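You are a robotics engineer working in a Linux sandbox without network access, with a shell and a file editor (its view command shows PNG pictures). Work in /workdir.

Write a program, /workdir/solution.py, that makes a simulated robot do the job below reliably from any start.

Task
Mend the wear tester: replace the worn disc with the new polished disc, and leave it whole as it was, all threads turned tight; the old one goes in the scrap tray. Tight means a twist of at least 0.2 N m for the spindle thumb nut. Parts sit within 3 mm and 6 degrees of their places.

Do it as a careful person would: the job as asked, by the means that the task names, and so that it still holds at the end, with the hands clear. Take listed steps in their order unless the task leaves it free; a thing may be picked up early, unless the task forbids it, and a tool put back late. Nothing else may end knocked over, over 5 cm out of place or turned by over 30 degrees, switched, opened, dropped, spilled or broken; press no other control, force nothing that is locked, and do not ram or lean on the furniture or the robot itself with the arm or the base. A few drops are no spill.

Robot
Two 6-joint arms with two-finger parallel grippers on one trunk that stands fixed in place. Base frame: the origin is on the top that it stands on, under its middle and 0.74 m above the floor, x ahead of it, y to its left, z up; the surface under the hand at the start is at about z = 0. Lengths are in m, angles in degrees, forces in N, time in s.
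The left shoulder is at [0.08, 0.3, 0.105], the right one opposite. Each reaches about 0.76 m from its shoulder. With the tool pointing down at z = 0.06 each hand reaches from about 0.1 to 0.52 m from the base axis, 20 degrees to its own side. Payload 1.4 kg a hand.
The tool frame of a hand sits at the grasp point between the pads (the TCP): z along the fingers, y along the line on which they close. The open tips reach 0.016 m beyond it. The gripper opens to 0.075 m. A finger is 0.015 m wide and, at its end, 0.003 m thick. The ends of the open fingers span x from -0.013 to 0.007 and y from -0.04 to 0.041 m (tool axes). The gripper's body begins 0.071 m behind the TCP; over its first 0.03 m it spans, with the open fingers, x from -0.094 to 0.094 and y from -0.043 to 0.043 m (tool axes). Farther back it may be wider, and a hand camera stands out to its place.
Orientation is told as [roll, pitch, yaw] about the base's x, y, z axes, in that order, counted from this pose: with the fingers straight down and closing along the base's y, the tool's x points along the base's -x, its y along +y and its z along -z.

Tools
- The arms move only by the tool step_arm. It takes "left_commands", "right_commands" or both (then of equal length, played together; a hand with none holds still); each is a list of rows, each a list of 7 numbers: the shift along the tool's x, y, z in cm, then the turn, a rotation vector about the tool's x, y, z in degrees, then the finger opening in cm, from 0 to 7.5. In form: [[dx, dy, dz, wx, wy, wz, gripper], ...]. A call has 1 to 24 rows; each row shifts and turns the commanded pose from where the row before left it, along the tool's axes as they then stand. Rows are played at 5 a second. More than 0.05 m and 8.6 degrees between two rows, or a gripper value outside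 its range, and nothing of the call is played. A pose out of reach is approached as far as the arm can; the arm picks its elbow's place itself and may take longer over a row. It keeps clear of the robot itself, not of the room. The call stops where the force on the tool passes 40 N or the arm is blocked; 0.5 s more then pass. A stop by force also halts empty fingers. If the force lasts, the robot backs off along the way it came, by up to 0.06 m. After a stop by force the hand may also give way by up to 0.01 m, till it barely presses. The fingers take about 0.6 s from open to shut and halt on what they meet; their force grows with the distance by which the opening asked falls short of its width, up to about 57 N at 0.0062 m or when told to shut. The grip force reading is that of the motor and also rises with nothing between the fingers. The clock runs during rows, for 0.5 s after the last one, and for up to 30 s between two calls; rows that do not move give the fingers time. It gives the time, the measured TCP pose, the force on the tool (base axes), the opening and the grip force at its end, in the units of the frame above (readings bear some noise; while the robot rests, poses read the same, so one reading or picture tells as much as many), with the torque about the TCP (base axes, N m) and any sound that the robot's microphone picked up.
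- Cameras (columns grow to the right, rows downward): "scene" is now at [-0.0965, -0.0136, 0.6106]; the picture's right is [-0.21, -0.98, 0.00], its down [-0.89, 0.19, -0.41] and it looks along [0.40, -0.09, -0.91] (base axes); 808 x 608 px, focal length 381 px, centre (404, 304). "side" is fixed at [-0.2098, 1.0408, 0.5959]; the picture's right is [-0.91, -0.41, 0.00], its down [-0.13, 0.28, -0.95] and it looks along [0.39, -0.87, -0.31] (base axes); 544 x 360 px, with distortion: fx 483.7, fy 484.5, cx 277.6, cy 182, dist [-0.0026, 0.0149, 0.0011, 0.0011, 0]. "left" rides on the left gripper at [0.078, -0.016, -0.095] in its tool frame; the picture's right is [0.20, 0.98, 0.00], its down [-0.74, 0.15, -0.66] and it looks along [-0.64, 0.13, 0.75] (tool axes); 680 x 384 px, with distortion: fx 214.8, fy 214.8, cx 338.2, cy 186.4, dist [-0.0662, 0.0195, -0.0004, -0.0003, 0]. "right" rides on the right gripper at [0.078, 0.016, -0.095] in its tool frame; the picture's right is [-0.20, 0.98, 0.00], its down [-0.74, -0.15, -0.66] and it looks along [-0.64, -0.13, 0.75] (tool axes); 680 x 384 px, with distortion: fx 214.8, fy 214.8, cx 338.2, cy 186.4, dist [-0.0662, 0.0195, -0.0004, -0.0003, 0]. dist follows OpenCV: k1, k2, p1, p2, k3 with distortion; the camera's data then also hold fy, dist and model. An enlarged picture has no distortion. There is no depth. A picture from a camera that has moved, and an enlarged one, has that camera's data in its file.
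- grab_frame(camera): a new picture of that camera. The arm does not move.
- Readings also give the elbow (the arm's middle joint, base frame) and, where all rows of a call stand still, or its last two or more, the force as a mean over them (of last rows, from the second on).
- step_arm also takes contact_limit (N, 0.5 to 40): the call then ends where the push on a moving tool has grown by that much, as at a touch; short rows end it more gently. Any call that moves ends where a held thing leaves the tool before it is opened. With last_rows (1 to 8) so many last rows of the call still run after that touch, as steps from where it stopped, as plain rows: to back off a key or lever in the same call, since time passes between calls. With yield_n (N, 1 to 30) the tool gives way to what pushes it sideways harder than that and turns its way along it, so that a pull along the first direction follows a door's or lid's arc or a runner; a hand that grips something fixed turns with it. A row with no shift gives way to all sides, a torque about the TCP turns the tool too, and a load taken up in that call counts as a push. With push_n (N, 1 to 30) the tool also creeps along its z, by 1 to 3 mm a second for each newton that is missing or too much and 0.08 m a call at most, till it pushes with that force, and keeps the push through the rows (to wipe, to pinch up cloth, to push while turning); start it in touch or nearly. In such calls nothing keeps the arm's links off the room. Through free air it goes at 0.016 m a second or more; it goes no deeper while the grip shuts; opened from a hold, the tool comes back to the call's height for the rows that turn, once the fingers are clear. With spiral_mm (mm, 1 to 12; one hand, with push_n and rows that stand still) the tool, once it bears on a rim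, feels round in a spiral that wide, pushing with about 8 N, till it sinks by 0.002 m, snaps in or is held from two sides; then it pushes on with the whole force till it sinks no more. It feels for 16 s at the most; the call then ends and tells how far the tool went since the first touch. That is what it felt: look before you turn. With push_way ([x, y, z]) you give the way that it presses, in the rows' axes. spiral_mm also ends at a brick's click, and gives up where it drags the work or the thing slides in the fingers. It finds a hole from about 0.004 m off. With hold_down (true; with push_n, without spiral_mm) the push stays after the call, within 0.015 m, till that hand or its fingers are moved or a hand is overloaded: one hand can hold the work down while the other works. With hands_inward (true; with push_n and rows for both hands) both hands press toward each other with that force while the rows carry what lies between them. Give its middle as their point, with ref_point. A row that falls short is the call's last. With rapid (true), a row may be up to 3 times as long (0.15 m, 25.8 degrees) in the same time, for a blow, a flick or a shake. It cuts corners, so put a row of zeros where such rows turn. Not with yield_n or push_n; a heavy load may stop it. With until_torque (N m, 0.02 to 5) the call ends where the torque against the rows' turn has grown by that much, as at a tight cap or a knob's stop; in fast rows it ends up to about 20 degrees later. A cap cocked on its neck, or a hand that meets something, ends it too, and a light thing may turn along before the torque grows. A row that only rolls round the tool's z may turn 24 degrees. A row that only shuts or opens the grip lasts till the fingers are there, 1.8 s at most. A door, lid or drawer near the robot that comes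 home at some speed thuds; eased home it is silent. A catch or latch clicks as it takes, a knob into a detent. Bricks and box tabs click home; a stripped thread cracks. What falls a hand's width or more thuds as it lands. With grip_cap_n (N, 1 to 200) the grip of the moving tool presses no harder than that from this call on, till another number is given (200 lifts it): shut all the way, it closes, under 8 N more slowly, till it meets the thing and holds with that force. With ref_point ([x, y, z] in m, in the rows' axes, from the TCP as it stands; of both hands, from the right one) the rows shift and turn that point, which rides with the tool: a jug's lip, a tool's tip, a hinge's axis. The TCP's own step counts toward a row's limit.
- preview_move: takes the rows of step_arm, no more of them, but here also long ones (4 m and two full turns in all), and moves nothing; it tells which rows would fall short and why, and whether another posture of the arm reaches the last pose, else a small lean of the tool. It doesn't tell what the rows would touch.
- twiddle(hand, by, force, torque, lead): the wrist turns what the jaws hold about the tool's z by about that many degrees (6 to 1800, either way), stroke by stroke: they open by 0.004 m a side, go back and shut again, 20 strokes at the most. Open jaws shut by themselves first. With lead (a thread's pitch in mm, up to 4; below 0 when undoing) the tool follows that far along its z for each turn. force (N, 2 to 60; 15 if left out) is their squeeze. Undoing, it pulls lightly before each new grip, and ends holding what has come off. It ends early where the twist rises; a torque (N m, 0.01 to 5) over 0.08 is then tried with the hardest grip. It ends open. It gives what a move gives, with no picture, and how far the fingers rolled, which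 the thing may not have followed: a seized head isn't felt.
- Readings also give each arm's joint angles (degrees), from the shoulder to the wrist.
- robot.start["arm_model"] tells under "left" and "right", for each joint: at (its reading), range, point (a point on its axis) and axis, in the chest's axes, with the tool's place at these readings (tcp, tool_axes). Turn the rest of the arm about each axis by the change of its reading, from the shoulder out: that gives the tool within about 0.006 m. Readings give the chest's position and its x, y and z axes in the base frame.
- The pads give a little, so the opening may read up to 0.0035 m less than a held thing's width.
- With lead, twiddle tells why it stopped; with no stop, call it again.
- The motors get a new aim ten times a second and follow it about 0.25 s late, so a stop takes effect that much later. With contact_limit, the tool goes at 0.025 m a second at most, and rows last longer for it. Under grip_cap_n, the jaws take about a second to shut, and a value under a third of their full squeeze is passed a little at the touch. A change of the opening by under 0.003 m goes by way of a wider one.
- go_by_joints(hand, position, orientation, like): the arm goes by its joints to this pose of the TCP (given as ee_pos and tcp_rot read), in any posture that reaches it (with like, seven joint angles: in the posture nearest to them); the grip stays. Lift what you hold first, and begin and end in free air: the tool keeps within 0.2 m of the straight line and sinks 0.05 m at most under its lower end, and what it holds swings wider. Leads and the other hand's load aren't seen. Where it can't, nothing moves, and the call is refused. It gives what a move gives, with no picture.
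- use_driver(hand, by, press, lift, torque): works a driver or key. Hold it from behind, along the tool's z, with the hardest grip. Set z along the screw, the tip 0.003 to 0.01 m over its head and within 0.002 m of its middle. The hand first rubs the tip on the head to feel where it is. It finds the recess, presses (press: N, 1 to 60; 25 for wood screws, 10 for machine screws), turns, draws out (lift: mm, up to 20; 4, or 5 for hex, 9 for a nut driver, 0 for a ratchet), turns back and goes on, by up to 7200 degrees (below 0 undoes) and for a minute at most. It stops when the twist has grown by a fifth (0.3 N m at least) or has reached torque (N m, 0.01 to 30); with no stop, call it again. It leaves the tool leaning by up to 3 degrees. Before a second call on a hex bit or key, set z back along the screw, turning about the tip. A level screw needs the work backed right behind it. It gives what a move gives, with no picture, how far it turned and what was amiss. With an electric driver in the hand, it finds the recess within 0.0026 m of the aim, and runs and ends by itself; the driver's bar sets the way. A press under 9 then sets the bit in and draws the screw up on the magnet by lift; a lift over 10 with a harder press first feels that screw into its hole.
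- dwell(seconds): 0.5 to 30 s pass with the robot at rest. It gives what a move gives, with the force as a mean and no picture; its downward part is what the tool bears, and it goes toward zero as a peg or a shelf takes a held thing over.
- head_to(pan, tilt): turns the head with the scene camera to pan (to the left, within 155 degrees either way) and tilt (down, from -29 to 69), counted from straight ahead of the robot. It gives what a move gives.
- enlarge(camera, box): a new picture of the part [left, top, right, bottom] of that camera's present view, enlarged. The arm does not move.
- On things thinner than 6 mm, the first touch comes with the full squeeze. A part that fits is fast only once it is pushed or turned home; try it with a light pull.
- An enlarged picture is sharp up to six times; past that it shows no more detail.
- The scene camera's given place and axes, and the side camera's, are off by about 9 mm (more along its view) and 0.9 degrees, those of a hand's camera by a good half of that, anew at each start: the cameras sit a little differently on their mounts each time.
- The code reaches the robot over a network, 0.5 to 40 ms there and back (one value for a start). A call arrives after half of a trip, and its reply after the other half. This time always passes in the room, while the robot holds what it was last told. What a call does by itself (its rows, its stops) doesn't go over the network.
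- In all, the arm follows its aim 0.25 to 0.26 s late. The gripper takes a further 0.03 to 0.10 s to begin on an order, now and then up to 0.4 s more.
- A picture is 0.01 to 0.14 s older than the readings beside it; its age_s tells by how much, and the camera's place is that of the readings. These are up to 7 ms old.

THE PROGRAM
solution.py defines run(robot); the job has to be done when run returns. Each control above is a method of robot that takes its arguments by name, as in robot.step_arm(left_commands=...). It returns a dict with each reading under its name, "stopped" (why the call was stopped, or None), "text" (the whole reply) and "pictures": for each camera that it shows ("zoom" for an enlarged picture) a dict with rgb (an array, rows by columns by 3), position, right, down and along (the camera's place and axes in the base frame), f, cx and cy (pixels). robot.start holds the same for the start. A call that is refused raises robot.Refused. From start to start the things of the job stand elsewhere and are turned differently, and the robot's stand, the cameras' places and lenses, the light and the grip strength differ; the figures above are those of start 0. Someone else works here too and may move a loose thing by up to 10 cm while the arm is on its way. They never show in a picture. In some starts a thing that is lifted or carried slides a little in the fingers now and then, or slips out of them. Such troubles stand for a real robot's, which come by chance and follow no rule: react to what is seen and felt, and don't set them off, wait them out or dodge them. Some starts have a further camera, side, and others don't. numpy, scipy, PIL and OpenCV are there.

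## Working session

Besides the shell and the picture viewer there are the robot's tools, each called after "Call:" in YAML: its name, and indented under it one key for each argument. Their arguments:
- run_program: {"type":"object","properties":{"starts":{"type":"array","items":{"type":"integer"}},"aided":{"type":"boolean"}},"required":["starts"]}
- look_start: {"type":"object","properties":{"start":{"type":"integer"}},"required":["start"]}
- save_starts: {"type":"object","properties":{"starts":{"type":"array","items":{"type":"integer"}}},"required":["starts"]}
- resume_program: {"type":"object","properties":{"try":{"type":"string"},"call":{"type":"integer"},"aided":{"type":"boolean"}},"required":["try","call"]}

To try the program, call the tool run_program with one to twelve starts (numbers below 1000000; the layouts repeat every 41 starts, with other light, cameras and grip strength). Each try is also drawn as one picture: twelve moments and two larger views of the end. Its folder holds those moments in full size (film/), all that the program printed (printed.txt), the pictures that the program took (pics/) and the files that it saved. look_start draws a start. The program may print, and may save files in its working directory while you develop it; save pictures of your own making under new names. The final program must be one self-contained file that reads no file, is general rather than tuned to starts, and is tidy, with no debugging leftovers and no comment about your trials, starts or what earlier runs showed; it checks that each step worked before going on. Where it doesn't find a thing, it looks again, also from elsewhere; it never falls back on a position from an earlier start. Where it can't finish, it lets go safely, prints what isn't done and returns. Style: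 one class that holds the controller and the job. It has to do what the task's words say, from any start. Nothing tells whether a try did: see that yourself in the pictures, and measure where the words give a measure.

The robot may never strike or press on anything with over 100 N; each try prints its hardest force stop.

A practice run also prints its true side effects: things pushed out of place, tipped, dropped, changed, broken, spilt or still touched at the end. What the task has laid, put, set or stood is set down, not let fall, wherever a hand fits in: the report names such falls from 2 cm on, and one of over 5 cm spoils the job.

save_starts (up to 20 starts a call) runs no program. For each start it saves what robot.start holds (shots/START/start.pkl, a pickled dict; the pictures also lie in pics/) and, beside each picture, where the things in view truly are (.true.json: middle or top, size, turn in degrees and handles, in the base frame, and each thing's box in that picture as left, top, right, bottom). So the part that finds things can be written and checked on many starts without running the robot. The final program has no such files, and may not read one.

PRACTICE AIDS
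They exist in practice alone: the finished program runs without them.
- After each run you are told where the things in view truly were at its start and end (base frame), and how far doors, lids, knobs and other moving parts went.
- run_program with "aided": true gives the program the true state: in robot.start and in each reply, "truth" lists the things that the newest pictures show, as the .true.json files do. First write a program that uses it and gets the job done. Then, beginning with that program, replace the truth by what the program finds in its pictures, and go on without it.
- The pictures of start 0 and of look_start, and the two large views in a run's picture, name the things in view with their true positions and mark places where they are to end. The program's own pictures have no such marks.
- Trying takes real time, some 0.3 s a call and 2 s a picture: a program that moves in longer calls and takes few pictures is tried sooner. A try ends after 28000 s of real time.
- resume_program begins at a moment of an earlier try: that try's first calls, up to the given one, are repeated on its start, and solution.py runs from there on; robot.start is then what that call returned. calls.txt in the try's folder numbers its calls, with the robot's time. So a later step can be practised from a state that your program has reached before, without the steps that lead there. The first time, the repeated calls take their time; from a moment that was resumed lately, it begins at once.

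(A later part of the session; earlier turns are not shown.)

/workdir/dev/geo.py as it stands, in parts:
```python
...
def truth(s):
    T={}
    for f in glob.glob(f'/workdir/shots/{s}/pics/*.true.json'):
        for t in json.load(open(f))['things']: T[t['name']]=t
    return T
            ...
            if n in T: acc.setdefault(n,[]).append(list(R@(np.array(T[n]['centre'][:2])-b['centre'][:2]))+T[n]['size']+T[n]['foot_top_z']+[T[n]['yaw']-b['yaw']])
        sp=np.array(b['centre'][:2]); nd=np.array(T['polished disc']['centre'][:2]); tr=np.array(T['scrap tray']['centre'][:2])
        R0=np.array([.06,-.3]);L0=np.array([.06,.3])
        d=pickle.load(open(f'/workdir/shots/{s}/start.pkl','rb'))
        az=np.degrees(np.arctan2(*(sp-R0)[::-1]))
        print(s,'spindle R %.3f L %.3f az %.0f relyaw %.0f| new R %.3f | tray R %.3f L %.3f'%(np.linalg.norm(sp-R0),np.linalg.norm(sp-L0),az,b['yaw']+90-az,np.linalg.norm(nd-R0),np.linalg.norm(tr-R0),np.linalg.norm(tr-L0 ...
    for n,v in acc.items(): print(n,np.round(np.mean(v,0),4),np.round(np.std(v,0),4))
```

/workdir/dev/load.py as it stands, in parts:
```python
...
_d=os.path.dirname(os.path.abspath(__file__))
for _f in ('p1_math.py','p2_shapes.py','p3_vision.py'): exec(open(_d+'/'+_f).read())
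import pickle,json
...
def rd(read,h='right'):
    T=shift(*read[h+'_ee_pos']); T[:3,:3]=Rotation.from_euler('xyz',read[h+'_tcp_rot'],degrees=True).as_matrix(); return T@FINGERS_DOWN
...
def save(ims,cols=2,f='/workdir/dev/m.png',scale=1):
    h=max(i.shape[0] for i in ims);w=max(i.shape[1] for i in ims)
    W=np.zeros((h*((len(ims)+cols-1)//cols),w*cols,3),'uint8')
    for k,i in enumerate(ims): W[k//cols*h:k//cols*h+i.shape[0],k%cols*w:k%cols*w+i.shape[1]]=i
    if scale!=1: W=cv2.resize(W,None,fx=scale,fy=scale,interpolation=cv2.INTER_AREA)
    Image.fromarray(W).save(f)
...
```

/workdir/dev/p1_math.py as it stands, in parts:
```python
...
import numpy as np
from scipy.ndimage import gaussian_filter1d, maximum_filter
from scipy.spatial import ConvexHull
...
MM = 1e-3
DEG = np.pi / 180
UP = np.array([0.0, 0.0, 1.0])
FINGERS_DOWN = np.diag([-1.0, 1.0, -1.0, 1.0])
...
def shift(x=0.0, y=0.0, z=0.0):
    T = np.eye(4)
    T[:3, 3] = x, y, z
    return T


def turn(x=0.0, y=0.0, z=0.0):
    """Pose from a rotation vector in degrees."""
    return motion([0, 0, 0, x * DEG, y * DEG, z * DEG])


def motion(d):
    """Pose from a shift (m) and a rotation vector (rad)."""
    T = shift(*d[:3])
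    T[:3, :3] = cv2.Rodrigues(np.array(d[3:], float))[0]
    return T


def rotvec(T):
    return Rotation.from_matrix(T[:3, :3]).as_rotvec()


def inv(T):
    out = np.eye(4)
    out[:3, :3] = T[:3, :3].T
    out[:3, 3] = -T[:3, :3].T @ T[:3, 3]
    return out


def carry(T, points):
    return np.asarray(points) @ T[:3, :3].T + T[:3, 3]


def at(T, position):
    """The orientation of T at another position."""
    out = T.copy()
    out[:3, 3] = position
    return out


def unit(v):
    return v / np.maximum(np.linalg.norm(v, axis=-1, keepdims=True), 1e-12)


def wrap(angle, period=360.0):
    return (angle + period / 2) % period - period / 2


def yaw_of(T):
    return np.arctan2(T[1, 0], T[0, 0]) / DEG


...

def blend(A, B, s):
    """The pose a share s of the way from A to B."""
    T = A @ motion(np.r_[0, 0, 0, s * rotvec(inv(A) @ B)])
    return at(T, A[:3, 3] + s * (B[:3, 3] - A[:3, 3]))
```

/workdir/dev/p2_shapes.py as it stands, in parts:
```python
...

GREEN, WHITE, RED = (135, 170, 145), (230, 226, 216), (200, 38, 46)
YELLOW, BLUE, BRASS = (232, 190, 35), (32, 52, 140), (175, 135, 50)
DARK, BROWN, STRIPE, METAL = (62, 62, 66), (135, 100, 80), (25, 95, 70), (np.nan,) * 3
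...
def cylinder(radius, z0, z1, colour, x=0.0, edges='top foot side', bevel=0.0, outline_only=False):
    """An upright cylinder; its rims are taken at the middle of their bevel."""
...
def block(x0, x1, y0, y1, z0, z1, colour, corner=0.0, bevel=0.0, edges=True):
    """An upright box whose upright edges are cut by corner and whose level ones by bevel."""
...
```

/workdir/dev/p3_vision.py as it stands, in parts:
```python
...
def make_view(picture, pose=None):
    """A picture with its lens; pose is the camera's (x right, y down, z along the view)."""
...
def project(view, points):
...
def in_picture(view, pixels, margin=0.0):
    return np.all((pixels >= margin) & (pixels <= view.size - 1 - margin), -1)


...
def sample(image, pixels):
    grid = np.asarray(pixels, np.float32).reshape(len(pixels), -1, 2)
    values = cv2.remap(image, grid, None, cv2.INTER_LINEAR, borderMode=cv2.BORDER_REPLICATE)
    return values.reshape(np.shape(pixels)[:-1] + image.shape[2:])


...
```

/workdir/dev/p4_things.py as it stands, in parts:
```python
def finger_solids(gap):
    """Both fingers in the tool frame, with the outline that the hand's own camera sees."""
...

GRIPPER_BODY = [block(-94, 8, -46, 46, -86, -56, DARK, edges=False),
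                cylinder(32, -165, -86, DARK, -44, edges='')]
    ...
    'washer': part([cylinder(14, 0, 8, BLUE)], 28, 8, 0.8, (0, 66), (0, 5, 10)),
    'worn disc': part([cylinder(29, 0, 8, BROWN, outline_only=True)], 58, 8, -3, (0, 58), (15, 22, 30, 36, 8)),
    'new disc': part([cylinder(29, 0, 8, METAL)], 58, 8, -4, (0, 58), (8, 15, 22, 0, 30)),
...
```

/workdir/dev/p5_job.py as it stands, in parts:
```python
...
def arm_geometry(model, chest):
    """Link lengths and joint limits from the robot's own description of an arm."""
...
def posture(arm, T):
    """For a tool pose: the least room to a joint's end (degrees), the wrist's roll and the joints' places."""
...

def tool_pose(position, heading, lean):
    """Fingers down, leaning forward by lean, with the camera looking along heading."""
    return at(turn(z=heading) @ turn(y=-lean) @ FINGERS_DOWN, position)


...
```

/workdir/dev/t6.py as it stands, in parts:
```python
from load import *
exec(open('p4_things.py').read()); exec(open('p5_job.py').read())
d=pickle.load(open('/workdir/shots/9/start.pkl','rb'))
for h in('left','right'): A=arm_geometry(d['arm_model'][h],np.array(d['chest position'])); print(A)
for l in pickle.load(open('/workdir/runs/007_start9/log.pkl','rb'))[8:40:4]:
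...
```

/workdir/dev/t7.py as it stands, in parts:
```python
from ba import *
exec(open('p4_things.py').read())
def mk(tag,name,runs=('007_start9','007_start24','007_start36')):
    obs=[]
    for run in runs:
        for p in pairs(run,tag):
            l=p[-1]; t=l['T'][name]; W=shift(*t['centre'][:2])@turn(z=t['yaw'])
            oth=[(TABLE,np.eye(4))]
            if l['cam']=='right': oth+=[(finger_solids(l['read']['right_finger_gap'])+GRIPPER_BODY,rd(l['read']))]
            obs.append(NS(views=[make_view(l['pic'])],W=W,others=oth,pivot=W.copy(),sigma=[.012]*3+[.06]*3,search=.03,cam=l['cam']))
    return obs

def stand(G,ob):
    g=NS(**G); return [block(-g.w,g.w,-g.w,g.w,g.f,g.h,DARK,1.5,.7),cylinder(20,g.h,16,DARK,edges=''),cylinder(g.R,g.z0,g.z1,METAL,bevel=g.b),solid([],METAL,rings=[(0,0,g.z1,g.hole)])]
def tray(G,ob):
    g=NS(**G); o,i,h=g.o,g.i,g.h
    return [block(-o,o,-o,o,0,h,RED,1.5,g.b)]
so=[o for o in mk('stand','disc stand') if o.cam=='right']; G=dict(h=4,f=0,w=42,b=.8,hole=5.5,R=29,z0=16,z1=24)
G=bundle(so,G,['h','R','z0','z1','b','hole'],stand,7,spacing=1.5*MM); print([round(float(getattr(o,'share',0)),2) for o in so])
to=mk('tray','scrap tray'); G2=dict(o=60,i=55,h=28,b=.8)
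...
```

View /workdir/dev/m.png

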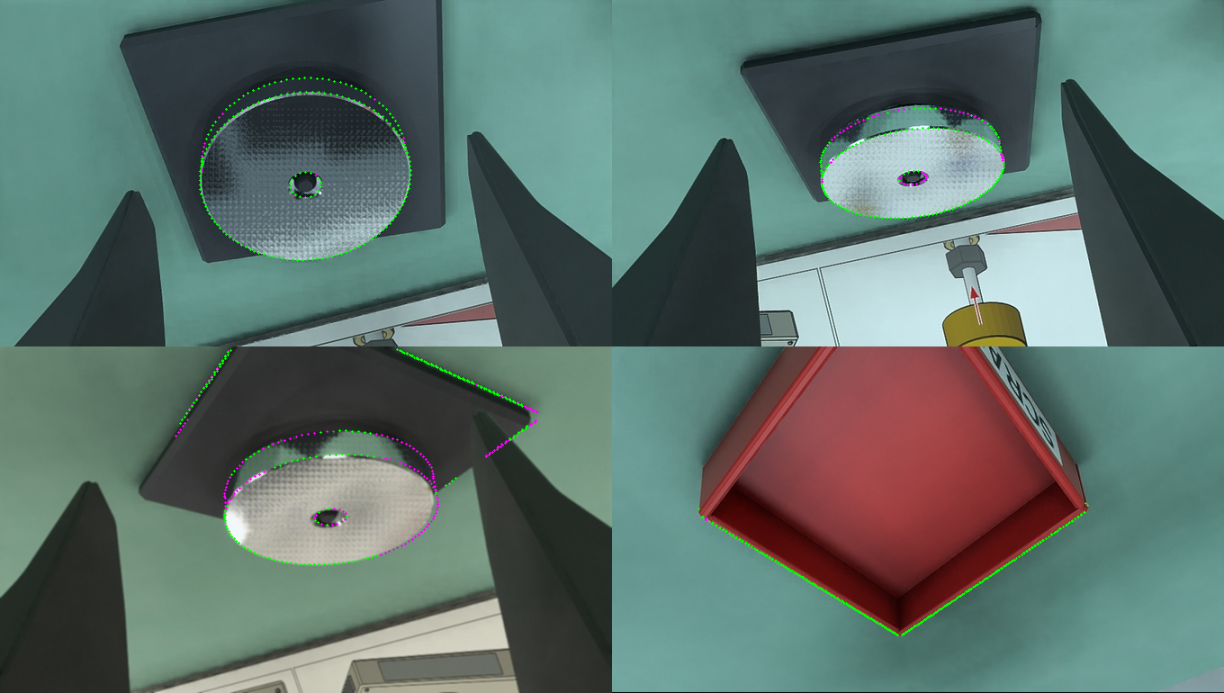

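```bash
cd /workdir/dev; sed -i "s/oth=\[(TABLE,np.eye(4))\]/oth=[]/; s/g=NS(\*\*G); return \[block(-g.w/g=NS(**G); return TABLE+[block(-g.w/; s/return \[block(-o,o,-o,o,0,h,RED,1.5,g.b)\]/return TABLE+[block(-o,o,-o,o,0,h,RED,1.5,g.b)]/" t7.py; python3 t7.py | grep -v inl
```

```text
{'h': 1.88, 'R': 28.41, 'z0': 14.75, 'z1': 21.16, 'b': -0.3, 'hole': 4.3}
sd {'h': 0.03, 'R': 0.03, 'z0': 0.06, 'z1': 0.04, 'b': 0.06, 'hole': 0.03}
[0.93, 0.93, 0.83, 0.93, 0.92, 0.95, 0.92, 0.81, 0.7]
{'h': 27.89}
sd {'h': 0.83}
[0.9, 0.93, 0.86, 0.82, 1.0, 0.99, 0.99, 0.97, 0.91]
```

```bash
cd /workdir/dev; sed -i "s/\['h','R','z0','z1','b','hole'\]/['h','f','R','z0','hole']/; s/G=dict(h=4,f=0,w=42,b=.8,hole=5.5,R=29,z0=16,z1=24)/G=dict(h=6,f=1,w=42,b=0,hole=4.5,R=28.6,z0=16.5,z1=23.8)/" t7.py; python3 t7.py | grep -v inl
```

```text
{'h': 4.41, 'f': 2.49, 'R': 28.56, 'z0': 17.07, 'hole': 4.32}
sd {'h': 0.03, 'f': 0.03, 'R': 0.01, 'z0': 0.05, 'hole': 0.03}
[0.93, 0.93, 0.83, 0.93, 0.93, 0.96, 0.92, 0.79, 0.73]
{'h': 27.89}
sd {'h': 0.83}
[0.9, 0.93, 0.86, 0.82, 1.0, 0.99, 0.99, 0.97, 0.91]
```

View /workdir/dev/m.png

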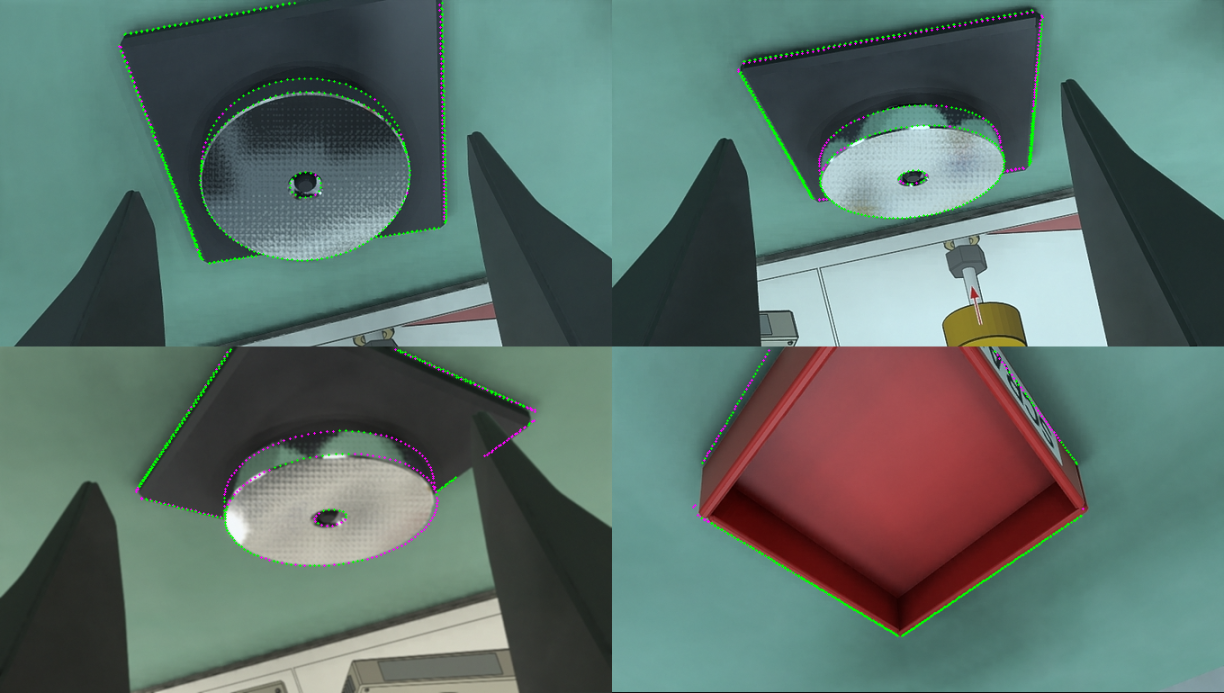

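```bash
cd /workdir/dev; sed -i "s/\['h','f','R','z0','hole'\]/['h','pb','w','R','z0','hole']/; s/G=dict(h=6,f=1,/G=dict(h=6,pb=2,f=0,/; s/DARK,1.5,.7)/DARK,2.5,g.pb)/; s/hole=4.5,R=28.6,z0=16.5/hole=4.3,R=28.6,z0=17/" t7.py; python3 t7.py | grep -v inl; cat ../runs/004_start3/printed.txt | cut -c1-260 | tail -12
```

```text
{'h': 0.0, 'pb': 0.0, 'w': 48.89, 'R': 33.26, 'z0': 15.95, 'hole': 5.04}
sd {'h': 0.02, 'pb': 0.01, 'w': 0.07, 'R': 0.05, 'z0': 0.07, 'hole': 0.04}
[0.98, 0.99, 0.75, 0.98, 0.98, 0.97, 0.91, 0.84, 0.71]
{'h': 27.89}
sd {'h': 0.83}
[0.9, 0.93, 0.86, 0.82, 1.0, 0.99, 0.99, 0.97, 0.91]
right_force: [0.0, -0.6, 0.2]
right_mean force: [-0.67, 0.06, -0.4]
right_ft_torque: [0.0, 0.0, -0.01]
right_finger_gap: 0.075
right_grasp_force: 0.1
right_joint angles: [0.4, 26.3, 0.0, 67.0, 87.8, 89.7, 0.4]
right_elbow: [0.1977, -0.3, 0.3418]
right joints allow a turn about the tool's z of: [120.0, -120.0]
chest position: [-0.0001, 0.0001, 0.105]
chest axes: [[1.0, 0.0, 0.0], [0.0, 1.0, 0.0], [0.0, 0.0, 1.0]]
head pan, tilt: [0.0, 35.0] []
{'stopped': None, 'text': 'right hand would fall short: row 1 (row 1: joint 4 at its end (1 is at the shoulder); short by 0.2 m and 0.0 degrees; no clear posture reaches the last pose from here)', 'right hand would fall short': 'row 1 (row 1: joint 4 at its en
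```

```bash
cd /workdir/dev; python3 - <<'E'
s=open('p1_math.py').read()
s=s.replace("import gaussian_filter1d, maximum_filter","import distance_transform_edt, gaussian_filter1d, maximum_filter")
s=s.replace('''def unit(v):''','''def raised(T, height):
    return shift(z=height) @ T


def unit(v):''')
s=s.replace('''def blend(''','''def upright(T, height):
    """T stood upright at this height."""
    return shift(T[0, 3], T[1, 3], height) @ turn(z=yaw_of(T))


def difference(A, B):
    """The shift and rotation vector, in base axes, that lead from B to A."""
    return np.r_[A[:3, 3] - B[:3, 3], rotvec(A @ inv(B))]


def nudged(T, d):
    return at(motion(d) @ T, T[:3, 3] + d[:3])


def blend(''')
open('p1_math.py','w').write(s)

s=open('p2_shapes.py').read()
s+='''

def hexagon(across, z0, z1, colour):
    """An upright six-sided prism with two flats facing along y."""
    rim = [(across / 3 ** 0.5 * np.cos(a), across / 3 ** 0.5 * np.sin(a)) for a in np.arange(7) * np.pi / 3]
    lines = [[(*a, z), (*b, z)] for a, b in zip(rim, rim[1:]) for z in (z0, z1)]
    return solid(lines, colour, lines + [[(*a, z0), (*a, z1)] for a in rim[1:]], outline_only=True)


def corners_of(bodies):
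    return np.vstack([carry(T, solid.corners) for solids, T in bodies for solid in solids])


def surface_points(solids, spacing):
    """Points spread over the faces of the solids."""
    clouds = []
    for corners in (s.corners for s in solids if len(s.corners)):
        for a, b, c in corners[ConvexHull(corners).simplices]:
            n = int(max(np.linalg.norm(b - a), np.linalg.norm(c - a), np.linalg.norm(c - b)) / spacing) + 1
            u, v = np.triu_indices(n + 1)
            clouds.append(a + np.outer(u / n, b - a) + np.outer(1 - v / n, c - a))
    points = np.vstack(clouds)
    return points[np.unique((points / spacing).round(), axis=0, return_index=True)[1]]


def distance_to_bodies(points, bodies):
    """Each point's distance to the nearest solid (a lower bound, negative inside)."""
    nearest = np.full(len(points), np.inf)
    for solids, T in bodies:
        local = carry(inv(T), points)
        for solid in solids:
            if solid.planes is not None:
                nearest = np.minimum(nearest, (solid.planes[:, :3] @ local.T + solid.planes[:, 3:]).max(0))
    return nearest


def distance_to_segment(points, a, b):
    s = np.clip((points - a) @ (b - a) / max((b - a) @ (b - a), 1e-9), 0, 1)
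    return np.linalg.norm(points - a - np.outer(s, b - a), axis=1)
'''
open('p2_shapes.py','w').write(s)

s=open('p4_things.py').read()
s=s[:s.index('GRIPPER_BODY')]+'''GRIPPER_BODY = [block(-94, 8, -46, 46, -86, -56, DARK, edges=False), cylinder(32, -165, -86, DARK, -44, edges='')]
CAMERA_BODY = [block(8, 98, -40, 40, -125, -72, DARK, edges=False)]
BACKDROP = [block(-2000, 2000, -2000, 2000, 300, 320, PALE, edges=False),
            block(-400, -380, -2000, 2000, -2000, 300, PALE, edges=False)]
TABLE = ([block(-2000, 2000, -2000, 2000, -20, 0, GREEN, edges=False)], np.eye(4))
FINGERTIP = np.array([1, 0, 16]) * MM


def thing(solids, outline, height, colour, symmetry, width=0, tips=0, leans=()):
    """A thing with its origin on its foot. outline: (x0, x1, y0, y1) from above; symmetry: the turn
    that leaves it the same (0 if round). A part is gripped across its width with the fingertips
    at the height tips, the tool leaning by one of leans (the best first)."""
    return NS(solids=solids, outline=np.array(outline) * MM, height=height * MM, colour=colour,
              symmetry=symmetry, width=width * MM, tips=tips * MM, leans=leans)


def round_part(solids, radius, height, colour, tips, leans):
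    return thing(solids, (-radius, radius) * 2, height, colour, 0, 2 * radius, tips, leans)


def bore(radius, z):
    return solid([], METAL, rings=[(0, 0, z, radius)])


# The tester's frame: origin on the table under the spindle, x along the bridge toward the pin.
THINGS = {
    'tester': thing([block(-99.7, 119.7, -67, 56.7, 4.5, 44, WHITE, 4, 1.8),
                     solid([], DARK, rings=[(0, 0, 45.9, 38.5)], wire=1.9),
                     solid([], STRIPE, [[(-60, -66.8, 35.6), (80, -66.8, 35.6)]], wire=1.0),
                     cylinder(10.8, 44, 93, DARK, -72, 'foot side'), cylinder(10.8, 44, 93, DARK, 88, 'foot side'),
                     cylinder(4, 93, 109, METAL, -72, ''), cylinder(6, 93, 109, METAL, 88, ''),
                     cylinder(20, 44, 58, METAL, edges=''), cylinder(4, 58, 86, METAL, edges='')],
                    (-100, 120, -67, 57), 44, WHITE, 360),
    'stand': thing([block(-42, 42, -42, 42, 2.4, 4.5, DARK, 2, 0.7), cylinder(20, 4.5, 16, DARK, edges='')],
                   (-42, 42, -42, 42), 16, DARK, 90),
    'tray': thing([block(-60, 60, -60, 60, 0, 27.5, RED, 1.5, 0.8)], (-60, 60, -60, 60), 28, RED, 90),
    'weight': round_part([cylinder(24, 0, 24, YELLOW, bevel=0.8)], 24, 24, YELLOW, 3, (20, 25, 30, 35)),
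    'pin': thing([cylinder(4, 0, 57, METAL, edges='foot side'), hexagon(21, 57, 70, DARK),
                  cylinder(4, 70, 102, METAL, edges='side')], (-12, 12, -12, 12), 102, DARK, 60, 21, 54,
                 (25, 30, 20, 35)),
    'bridge': thing([block(-94, 94, -14, 14, 0.3, 11.8, RED, 7), cylinder(10.7, 11.8, 24, BRASS, 15, 'foot side')],
                    (-94, 94, -14, 14), 24, RED, 360, 28, 1.5, (0, 8, 15)),
    'nut': round_part([cylinder(13.3, 0, 15, BRASS)], 13.3, 15, BRASS, 3, (0,)),
    'washer': round_part([cylinder(14, 0, 8, BLUE, bevel=0.6)], 14, 8, BLUE, 0.8, (0, 5, 10)),
    'worn disc': round_part([cylinder(29, 0, 8, BROWN, bevel=0.8, outline_only=True)], 29, 8, BROWN, -2,
                            (10, 17, 24, 30, 3)),
    'new disc': round_part([cylinder(29, 0.6, 8.2, METAL, bevel=0.8), bore(4.4, 8)], 29, 8, PALE, -3,
                           (8, 15, 0, 22, 30)),
}

# (part, what it sits on): x and z of its seat, and the height at which it comes free (mm).
SEATS = {('weight', 'pin'): (0, 70, 102), ('pin', 'tester'): (23, 66, 117), ('bridge', 'tester'): (8, 93, 109),
         ('nut', 'tester'): (0, 74, 86), ('washer', 'tester'): (0, 66, 86), ('worn disc', 'tester'): (0, 58, 86),
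         ('new disc', 'tester'): (0, 58, 86), ('new disc', 'stand'): (0, 16, 24), ('pin', 'weight'): (0, 0, 24),
         ('worn disc', 'tray'): (0, 4, 28)}
AS_FOUND = {'weight': 'pin', 'pin': 'tester', 'bridge': 'tester', 'nut': 'tester', 'washer': 'tester',
            'worn disc': 'tester', 'new disc': 'stand'}
STEPS = [('weight', 'table'), ('pin', 'weight'), ('bridge', 'table'), ('nut', 'table'), ('washer', 'table'),
         ('worn disc', 'tray'), ('new disc', 'tester'), ('washer', 'tester'), ('nut', 'tester'),
         ('bridge', 'tester'), ('pin', 'tester'), ('weight', 'pin')]


def seat(name, support):
    x, z, _ = SEATS[name, support]
    return shift(x * MM, 0, z * MM)


def engagement(name, support):
    """How far a part has to rise to come free of its support."""
    _, z, free = SEATS.get((name, support), (0, 0, 0))
    return (free - z) * MM


def grip_on(part, lean, tips):
    """The tool's pose in a part's frame, heading along its x, the lowest fingertip at the height tips."""
    T = turn(y=-lean) @ FINGERS_DOWN
    return at(T, (tips + 6 * MM * np.sin(abs(lean) * DEG)) * UP - T[:3, :3] @ FINGERTIP)
'''
open('p4_things.py','w').write(s)
s=open('p2_shapes.py').read()
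s=s.replace("GREEN, WHITE, RED = (135, 170, 145), (230, 226, 216), (200, 38, 46)","GREEN, WHITE, RED, PALE = (135, 170, 145), (230, 226, 216), (200, 38, 46), (160, 170, 160)")
open('p2_shapes.py','w').write(s)

s=open('p5_job.py').read()
s=s[:s.index('def tool_pose')]+'''def polar(arm, T):
    """A tool pose as bearing, radius and height about the arm's base, then pitch, side lean and roll."""
    x, y, z = T[:3, 3] - arm.base
    bearing = np.arctan2(y, x) / DEG
    angles = Rotation.from_matrix((turn(z=-bearing) @ T @ FINGERS_DOWN)[:3, :3]).as_euler('YXZ', degrees=True)
    return np.r_[bearing, np.hypot(x, y), z, angles]


def from_polar(arm, q):
    return (shift(*arm.base) @ turn(z=q[0]) @ shift(q[1], 0, q[2]) @ turn(y=q[3]) @ turn(x=q[4]) @ turn(z=q[5])
            @ FINGERS_DOWN)
'''
open('p5_arms.py','w').write(s)
import os; os.remove('p5_job.py')
E
cat > p6_table.py <<'E'


# ---------------------------------------------------------------- the table seen from above

CELL = 4 * MM
GRID = np.stack(np.meshgrid(np.arange(-0.2, 0.8, CELL), np.arange(-0.9, 0.8, CELL), [0.0], indexing='ij'), -1)[:, :, 0]


def cell_values(field, points):
    index = np.clip(((points[..., :2] - GRID[0, 0, :2]) / CELL).round().astype(int), 0, np.array(field.shape) - 1)
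    return field[index[..., 0], index[..., 1]]


def likeness(colours, colour):
    """1 for this colour in brighter or dimmer light, toward 0 for others."""
    ratio = np.log((colours + 20.0) / (np.array(colour) + 20.0))
    light = ratio.mean(-1)
    return np.exp(-np.sum((ratio - light[..., None]) ** 2, -1) / (0.1 + 0.15 * np.ptp(np.log(colour))) ** 2
                  - (light / 0.7) ** 2)


def outline_mask(view, clouds, grow):
    """The pixels covered by the convex hulls of these point clouds, grown by some pixels."""
    mask = np.zeros(view.size[::-1], np.uint8)
    for cloud in clouds:
        pixels = np.clip(project(view, cloud), -3000, 3000).round().astype(np.int32)
        cv2.fillConvexPoly(mask, cv2.convexHull(pixels), 1)
    return cv2.dilate(mask, cv2.getStructuringElement(cv2.MORPH_ELLIPSE, (2 * grow + 1,) * 2))


def top_view(view, hidden, height):
    """The colours on a level plane, cell by cell, balanced on the table's green, and which are in sight."""
    pixels = project(view, GRID + height * UP)
    colours = sample(view.rgb, pixels)
    seen = in_picture(view, pixels) & (sample(hidden, pixels) == 0)
    near = seen & (np.abs(GRID[..., 0] - 0.2) < 0.2) & (np.abs(GRID[..., 1] + 0.1) < 0.4)
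    return colours * (GREEN / np.median(colours[near], axis=0)), seen


def likely_places(view, hidden, thing, count):
    """Poses on the table where something of this thing's colour and outline stands free."""
    colours, seen = top_view(view, hidden, thing.height / 2)
    bare = likeness(colours, GREEN)
    inside = np.where(seen, (likeness(colours, thing.colour) + 1 - bare) / 2, 0.35).astype(np.float32)
    around = np.where(seen, bare, 0.5).astype(np.float32)
    centre, half = thing.outline.reshape(2, 2).mean(1), np.ptp(thing.outline.reshape(2, 2), axis=1) / 2
    rim = 4 * MM + min(thing.height, 0.05) / 3
    n = int((np.linalg.norm(half) + 2 * rim + 0.02) / CELL)
    offsets = np.stack(np.meshgrid(*[np.arange(-n, n + 1) * CELL] * 2, indexing='ij'), -1)
    yaws, scores = np.arange(0, min(thing.symmetry, 180) or 1, 7.5), []
    for yaw in yaws:
        local = offsets @ turn(z=yaw)[:2, :2]
        out = (np.abs(local) - half).max(-1) if thing.symmetry else np.linalg.norm(local, axis=-1) - half[0]
        core, ring = (out < 0).astype(np.float32), ((out > rim) & (out < rim + 14 * MM)).astype(np.float32)
        scores.append(cv2.filter2D(inside, -1, core / core.sum()) * cv2.filter2D(around, -1, ring / ring.sum()) ** 0.7)
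    score = np.max(scores, 0)
    peaks = np.argwhere((score == maximum_filter(score, 11)) & (score > max(0.3, 0.7 * score.max())))
    places = []
    for i, j in sorted(peaks, key=lambda peak: -score[tuple(peak)])[:count]:
        yaw = yaws[np.argmax([s[i, j] for s in scores])]
        places += [shift(*GRID[i, j]) @ turn(z=yaw + flip) @ shift(*-centre)
                   for flip in ((0, 180) if thing.symmetry == 360 else (0,))]
    return places


def zoom_box(view, points, most=5.0):
    """A box of the picture's own shape around these points."""
    pixels = np.clip(project(view, points), 0, view.size)
    scale = np.clip((np.ptp(pixels, axis=0) / view.size).max(), 1 / most, 1.0)
    corner = np.clip((pixels.min(0) + pixels.max(0) - scale * view.size) / 2, 0, (1 - scale) * view.size)
    return [int(round(v)) for v in (*corner, *(corner + scale * view.size))]


def padded(points, margin):
    return np.vstack([points + sign * margin * axis for axis in np.eye(3) for sign in (-1, 1)])
E
cat > t8.py <<'E'
from load import *
for f in('p4_things.py','p5_arms.py','p6_table.py'): exec(open(f).read())
from geo import S,truth
import time,sys
def links(arm,T):
    j=posture(arm,T).joints; P=[arm.base,*j]; R=[.05,.055,.05,.045]
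    return [padded(np.array([a,b]),r*1.2) for a,b,r in zip(P,P[1:],R)]+[carry(T,s.corners) for s in finger_solids(.075)+GRIPPER_BODY+CAMERA_BODY]
ims=[]
for s in S:
    d=pickle.load(open(f'/workdir/shots/{s}/start.pkl','rb')); T=truth(s); v=make_view(d['pictures']['scene'])
    cl=sum((links(arm_geometry(d['arm_model'][h],np.array(d['chest position'])),rd(d,h)) for h in('left','right')),[])
    hid=outline_mask(v,cl,3); out=f'{s}:'
    for n,tn in(('tester','worn disc'),('tray','scrap tray'),('stand','disc stand')):
        P=likely_places(v,hid,THINGS[n],3); e=[np.linalg.norm(p[:2,3]-T[tn]['centre'][:2])*1e3+(abs(wrap(yaw_of(p)-T[tn]['yaw']))>90)*1e3*(n=='tester') for p in P]
        k=int(np.argmin(e)) if e else -1
        out+=' %s %d/%d %.0f %.0f|'%(n,k,len(P),e[k],wrap(yaw_of(P[k])-T[tn]['yaw'],90)) if e else f' {n} none|'
    print(out)
    if s in(0,3,13,28):
        c,seen=top_view(v,hid,0); b=likeness(c,GREEN); im=np.clip(c,0,255).astype('uint8'); im[~seen]//=3
        ims+=[np.ascontiguousarray(im[::-1,::-1]),np.repeat((np.where(seen,b,.3)*255).astype('uint8')[::-1,::-1,None],3,2)]
save(ims,4,scale=.9)
E
python3 t8.py
```

```text
0: tester 1/2 1 2| tray 0/1 6 -4| stand 0/2 423 10|
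1: tester 1/6 6 -0| tray 0/1 12 -2| stand 1/2 26 2|
2: tester 1/6 19 -1| tray 0/1 15 -2| stand 1/3 18 4|
3: tester 1/6 22 -2| tray 0/1 18 -2| stand 0/1 557 -29|
4: tester 1/6 4 -2| tray 0/1 6 -4| stand 0/2 9 0|
5: tester 1/6 3 2| tray 0/1 4 -3| stand 1/3 4 1|
6: tester 1/6 13 -8| tray 0/2 6 1| stand 0/2 339 40|
7: tester 1/6 32 -1| tray 0/1 26 -2| stand 2/3 31 0|
8: tester 1/6 6 2| tray 0/1 11 -2| stand 2/3 9 0|
9: tester 1/4 14 -2| tray 0/1 12 -2| stand 0/2 18 -2|
10: tester 1/6 21 -4| tray 0/2 25 2| stand 1/3 20 -3|
11: tester 1/2 5 -1| tray 0/1 11 2| stand 0/2 453 -3|
12: tester 1/6 8 -0| tray 0/2 9 -2| stand 1/3 6 4|
13: tester 1/2 7 1| tray 0/1 4 2| stand 0/3 413 -5|
15: tester 1/4 22 -2| tray 0/1 19 -2| stand 2/3 8 -2|
16: tester 1/6 10 3| tray 0/1 12 4| stand 0/2 15 0|
17: tester 1/4 9 3| tray 0/1 12 -4| stand 0/2 371 6|
18: tester 1/6 21 -3| tray 0/1 12 0| stand 0/2 516 24|
19: tester 1/6 6 4| tray 0/2 17 -2| stand 2/3 6 1|
20: tester 1/6 1 1| tray 0/1 5 -3| stand 0/2 10 -2|
21: tester 1/6 5 -1| tray 0/1 10 4| stand 1/3 519 -26|
22: tester 1/6 6 -4| tray 0/1 4 -1| stand 1/2 469 16|
23: tester 1/6 21 -10| tray 0/1 13 -2| stand 0/2 8 -2|
24: tester 1/6 3 -2| tray 0/2 4 -4| stand 2/3 13 -0|
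25: tester 1/6 8 -2| tray 0/1 18 0| stand 0/2 14 4|
26: tester 1/6 9 8| tray 0/1 3 -0| stand 0/2 11 0|
27: tester 1/4 9 -2| tray 0/1 8 2| stand 0/2 431 -28|
28: tester 1/6 14 -0| tray 0/1 19 2| stand 0/2 584 44|
29: tester 0/6 8 0| tray 0/1 7 -3| stand 0/3 622 -8|
30: tester 1/6 16 -1| tray 0/1 11 0| stand 0/2 16 2|
31: tester 1/6 17 -2| tray 0/1 18 -0| stand 1/2 9 -2|
32: tester 1/6 24 -3| tray 0/1 22 -0| stand 0/2 523 -31|
33: tester 1/6 10 -2| tray 0/1 1 3| stand 0/2 463 -44|
34: tester 1/4 6 0| tray 0/1 5 -1| stand 1/2 424 -2|
35: tester 1/4 19 0| tray 0/2 14 0| stand 0/2 437 25|
36: tester 1/4 7 4| tray 0/1 8 4| stand 1/2 479 -27|
37: tester 1/6 8 4| tray 0/1 15 2| stand 0/2 10 -1|
38: tester 1/6 12 -0| tray 0/1 15 0| stand 0/2 14 -2|
39: tester 1/6 10 4| tray 0/1 15 1| stand 1/3 11 -4|
```

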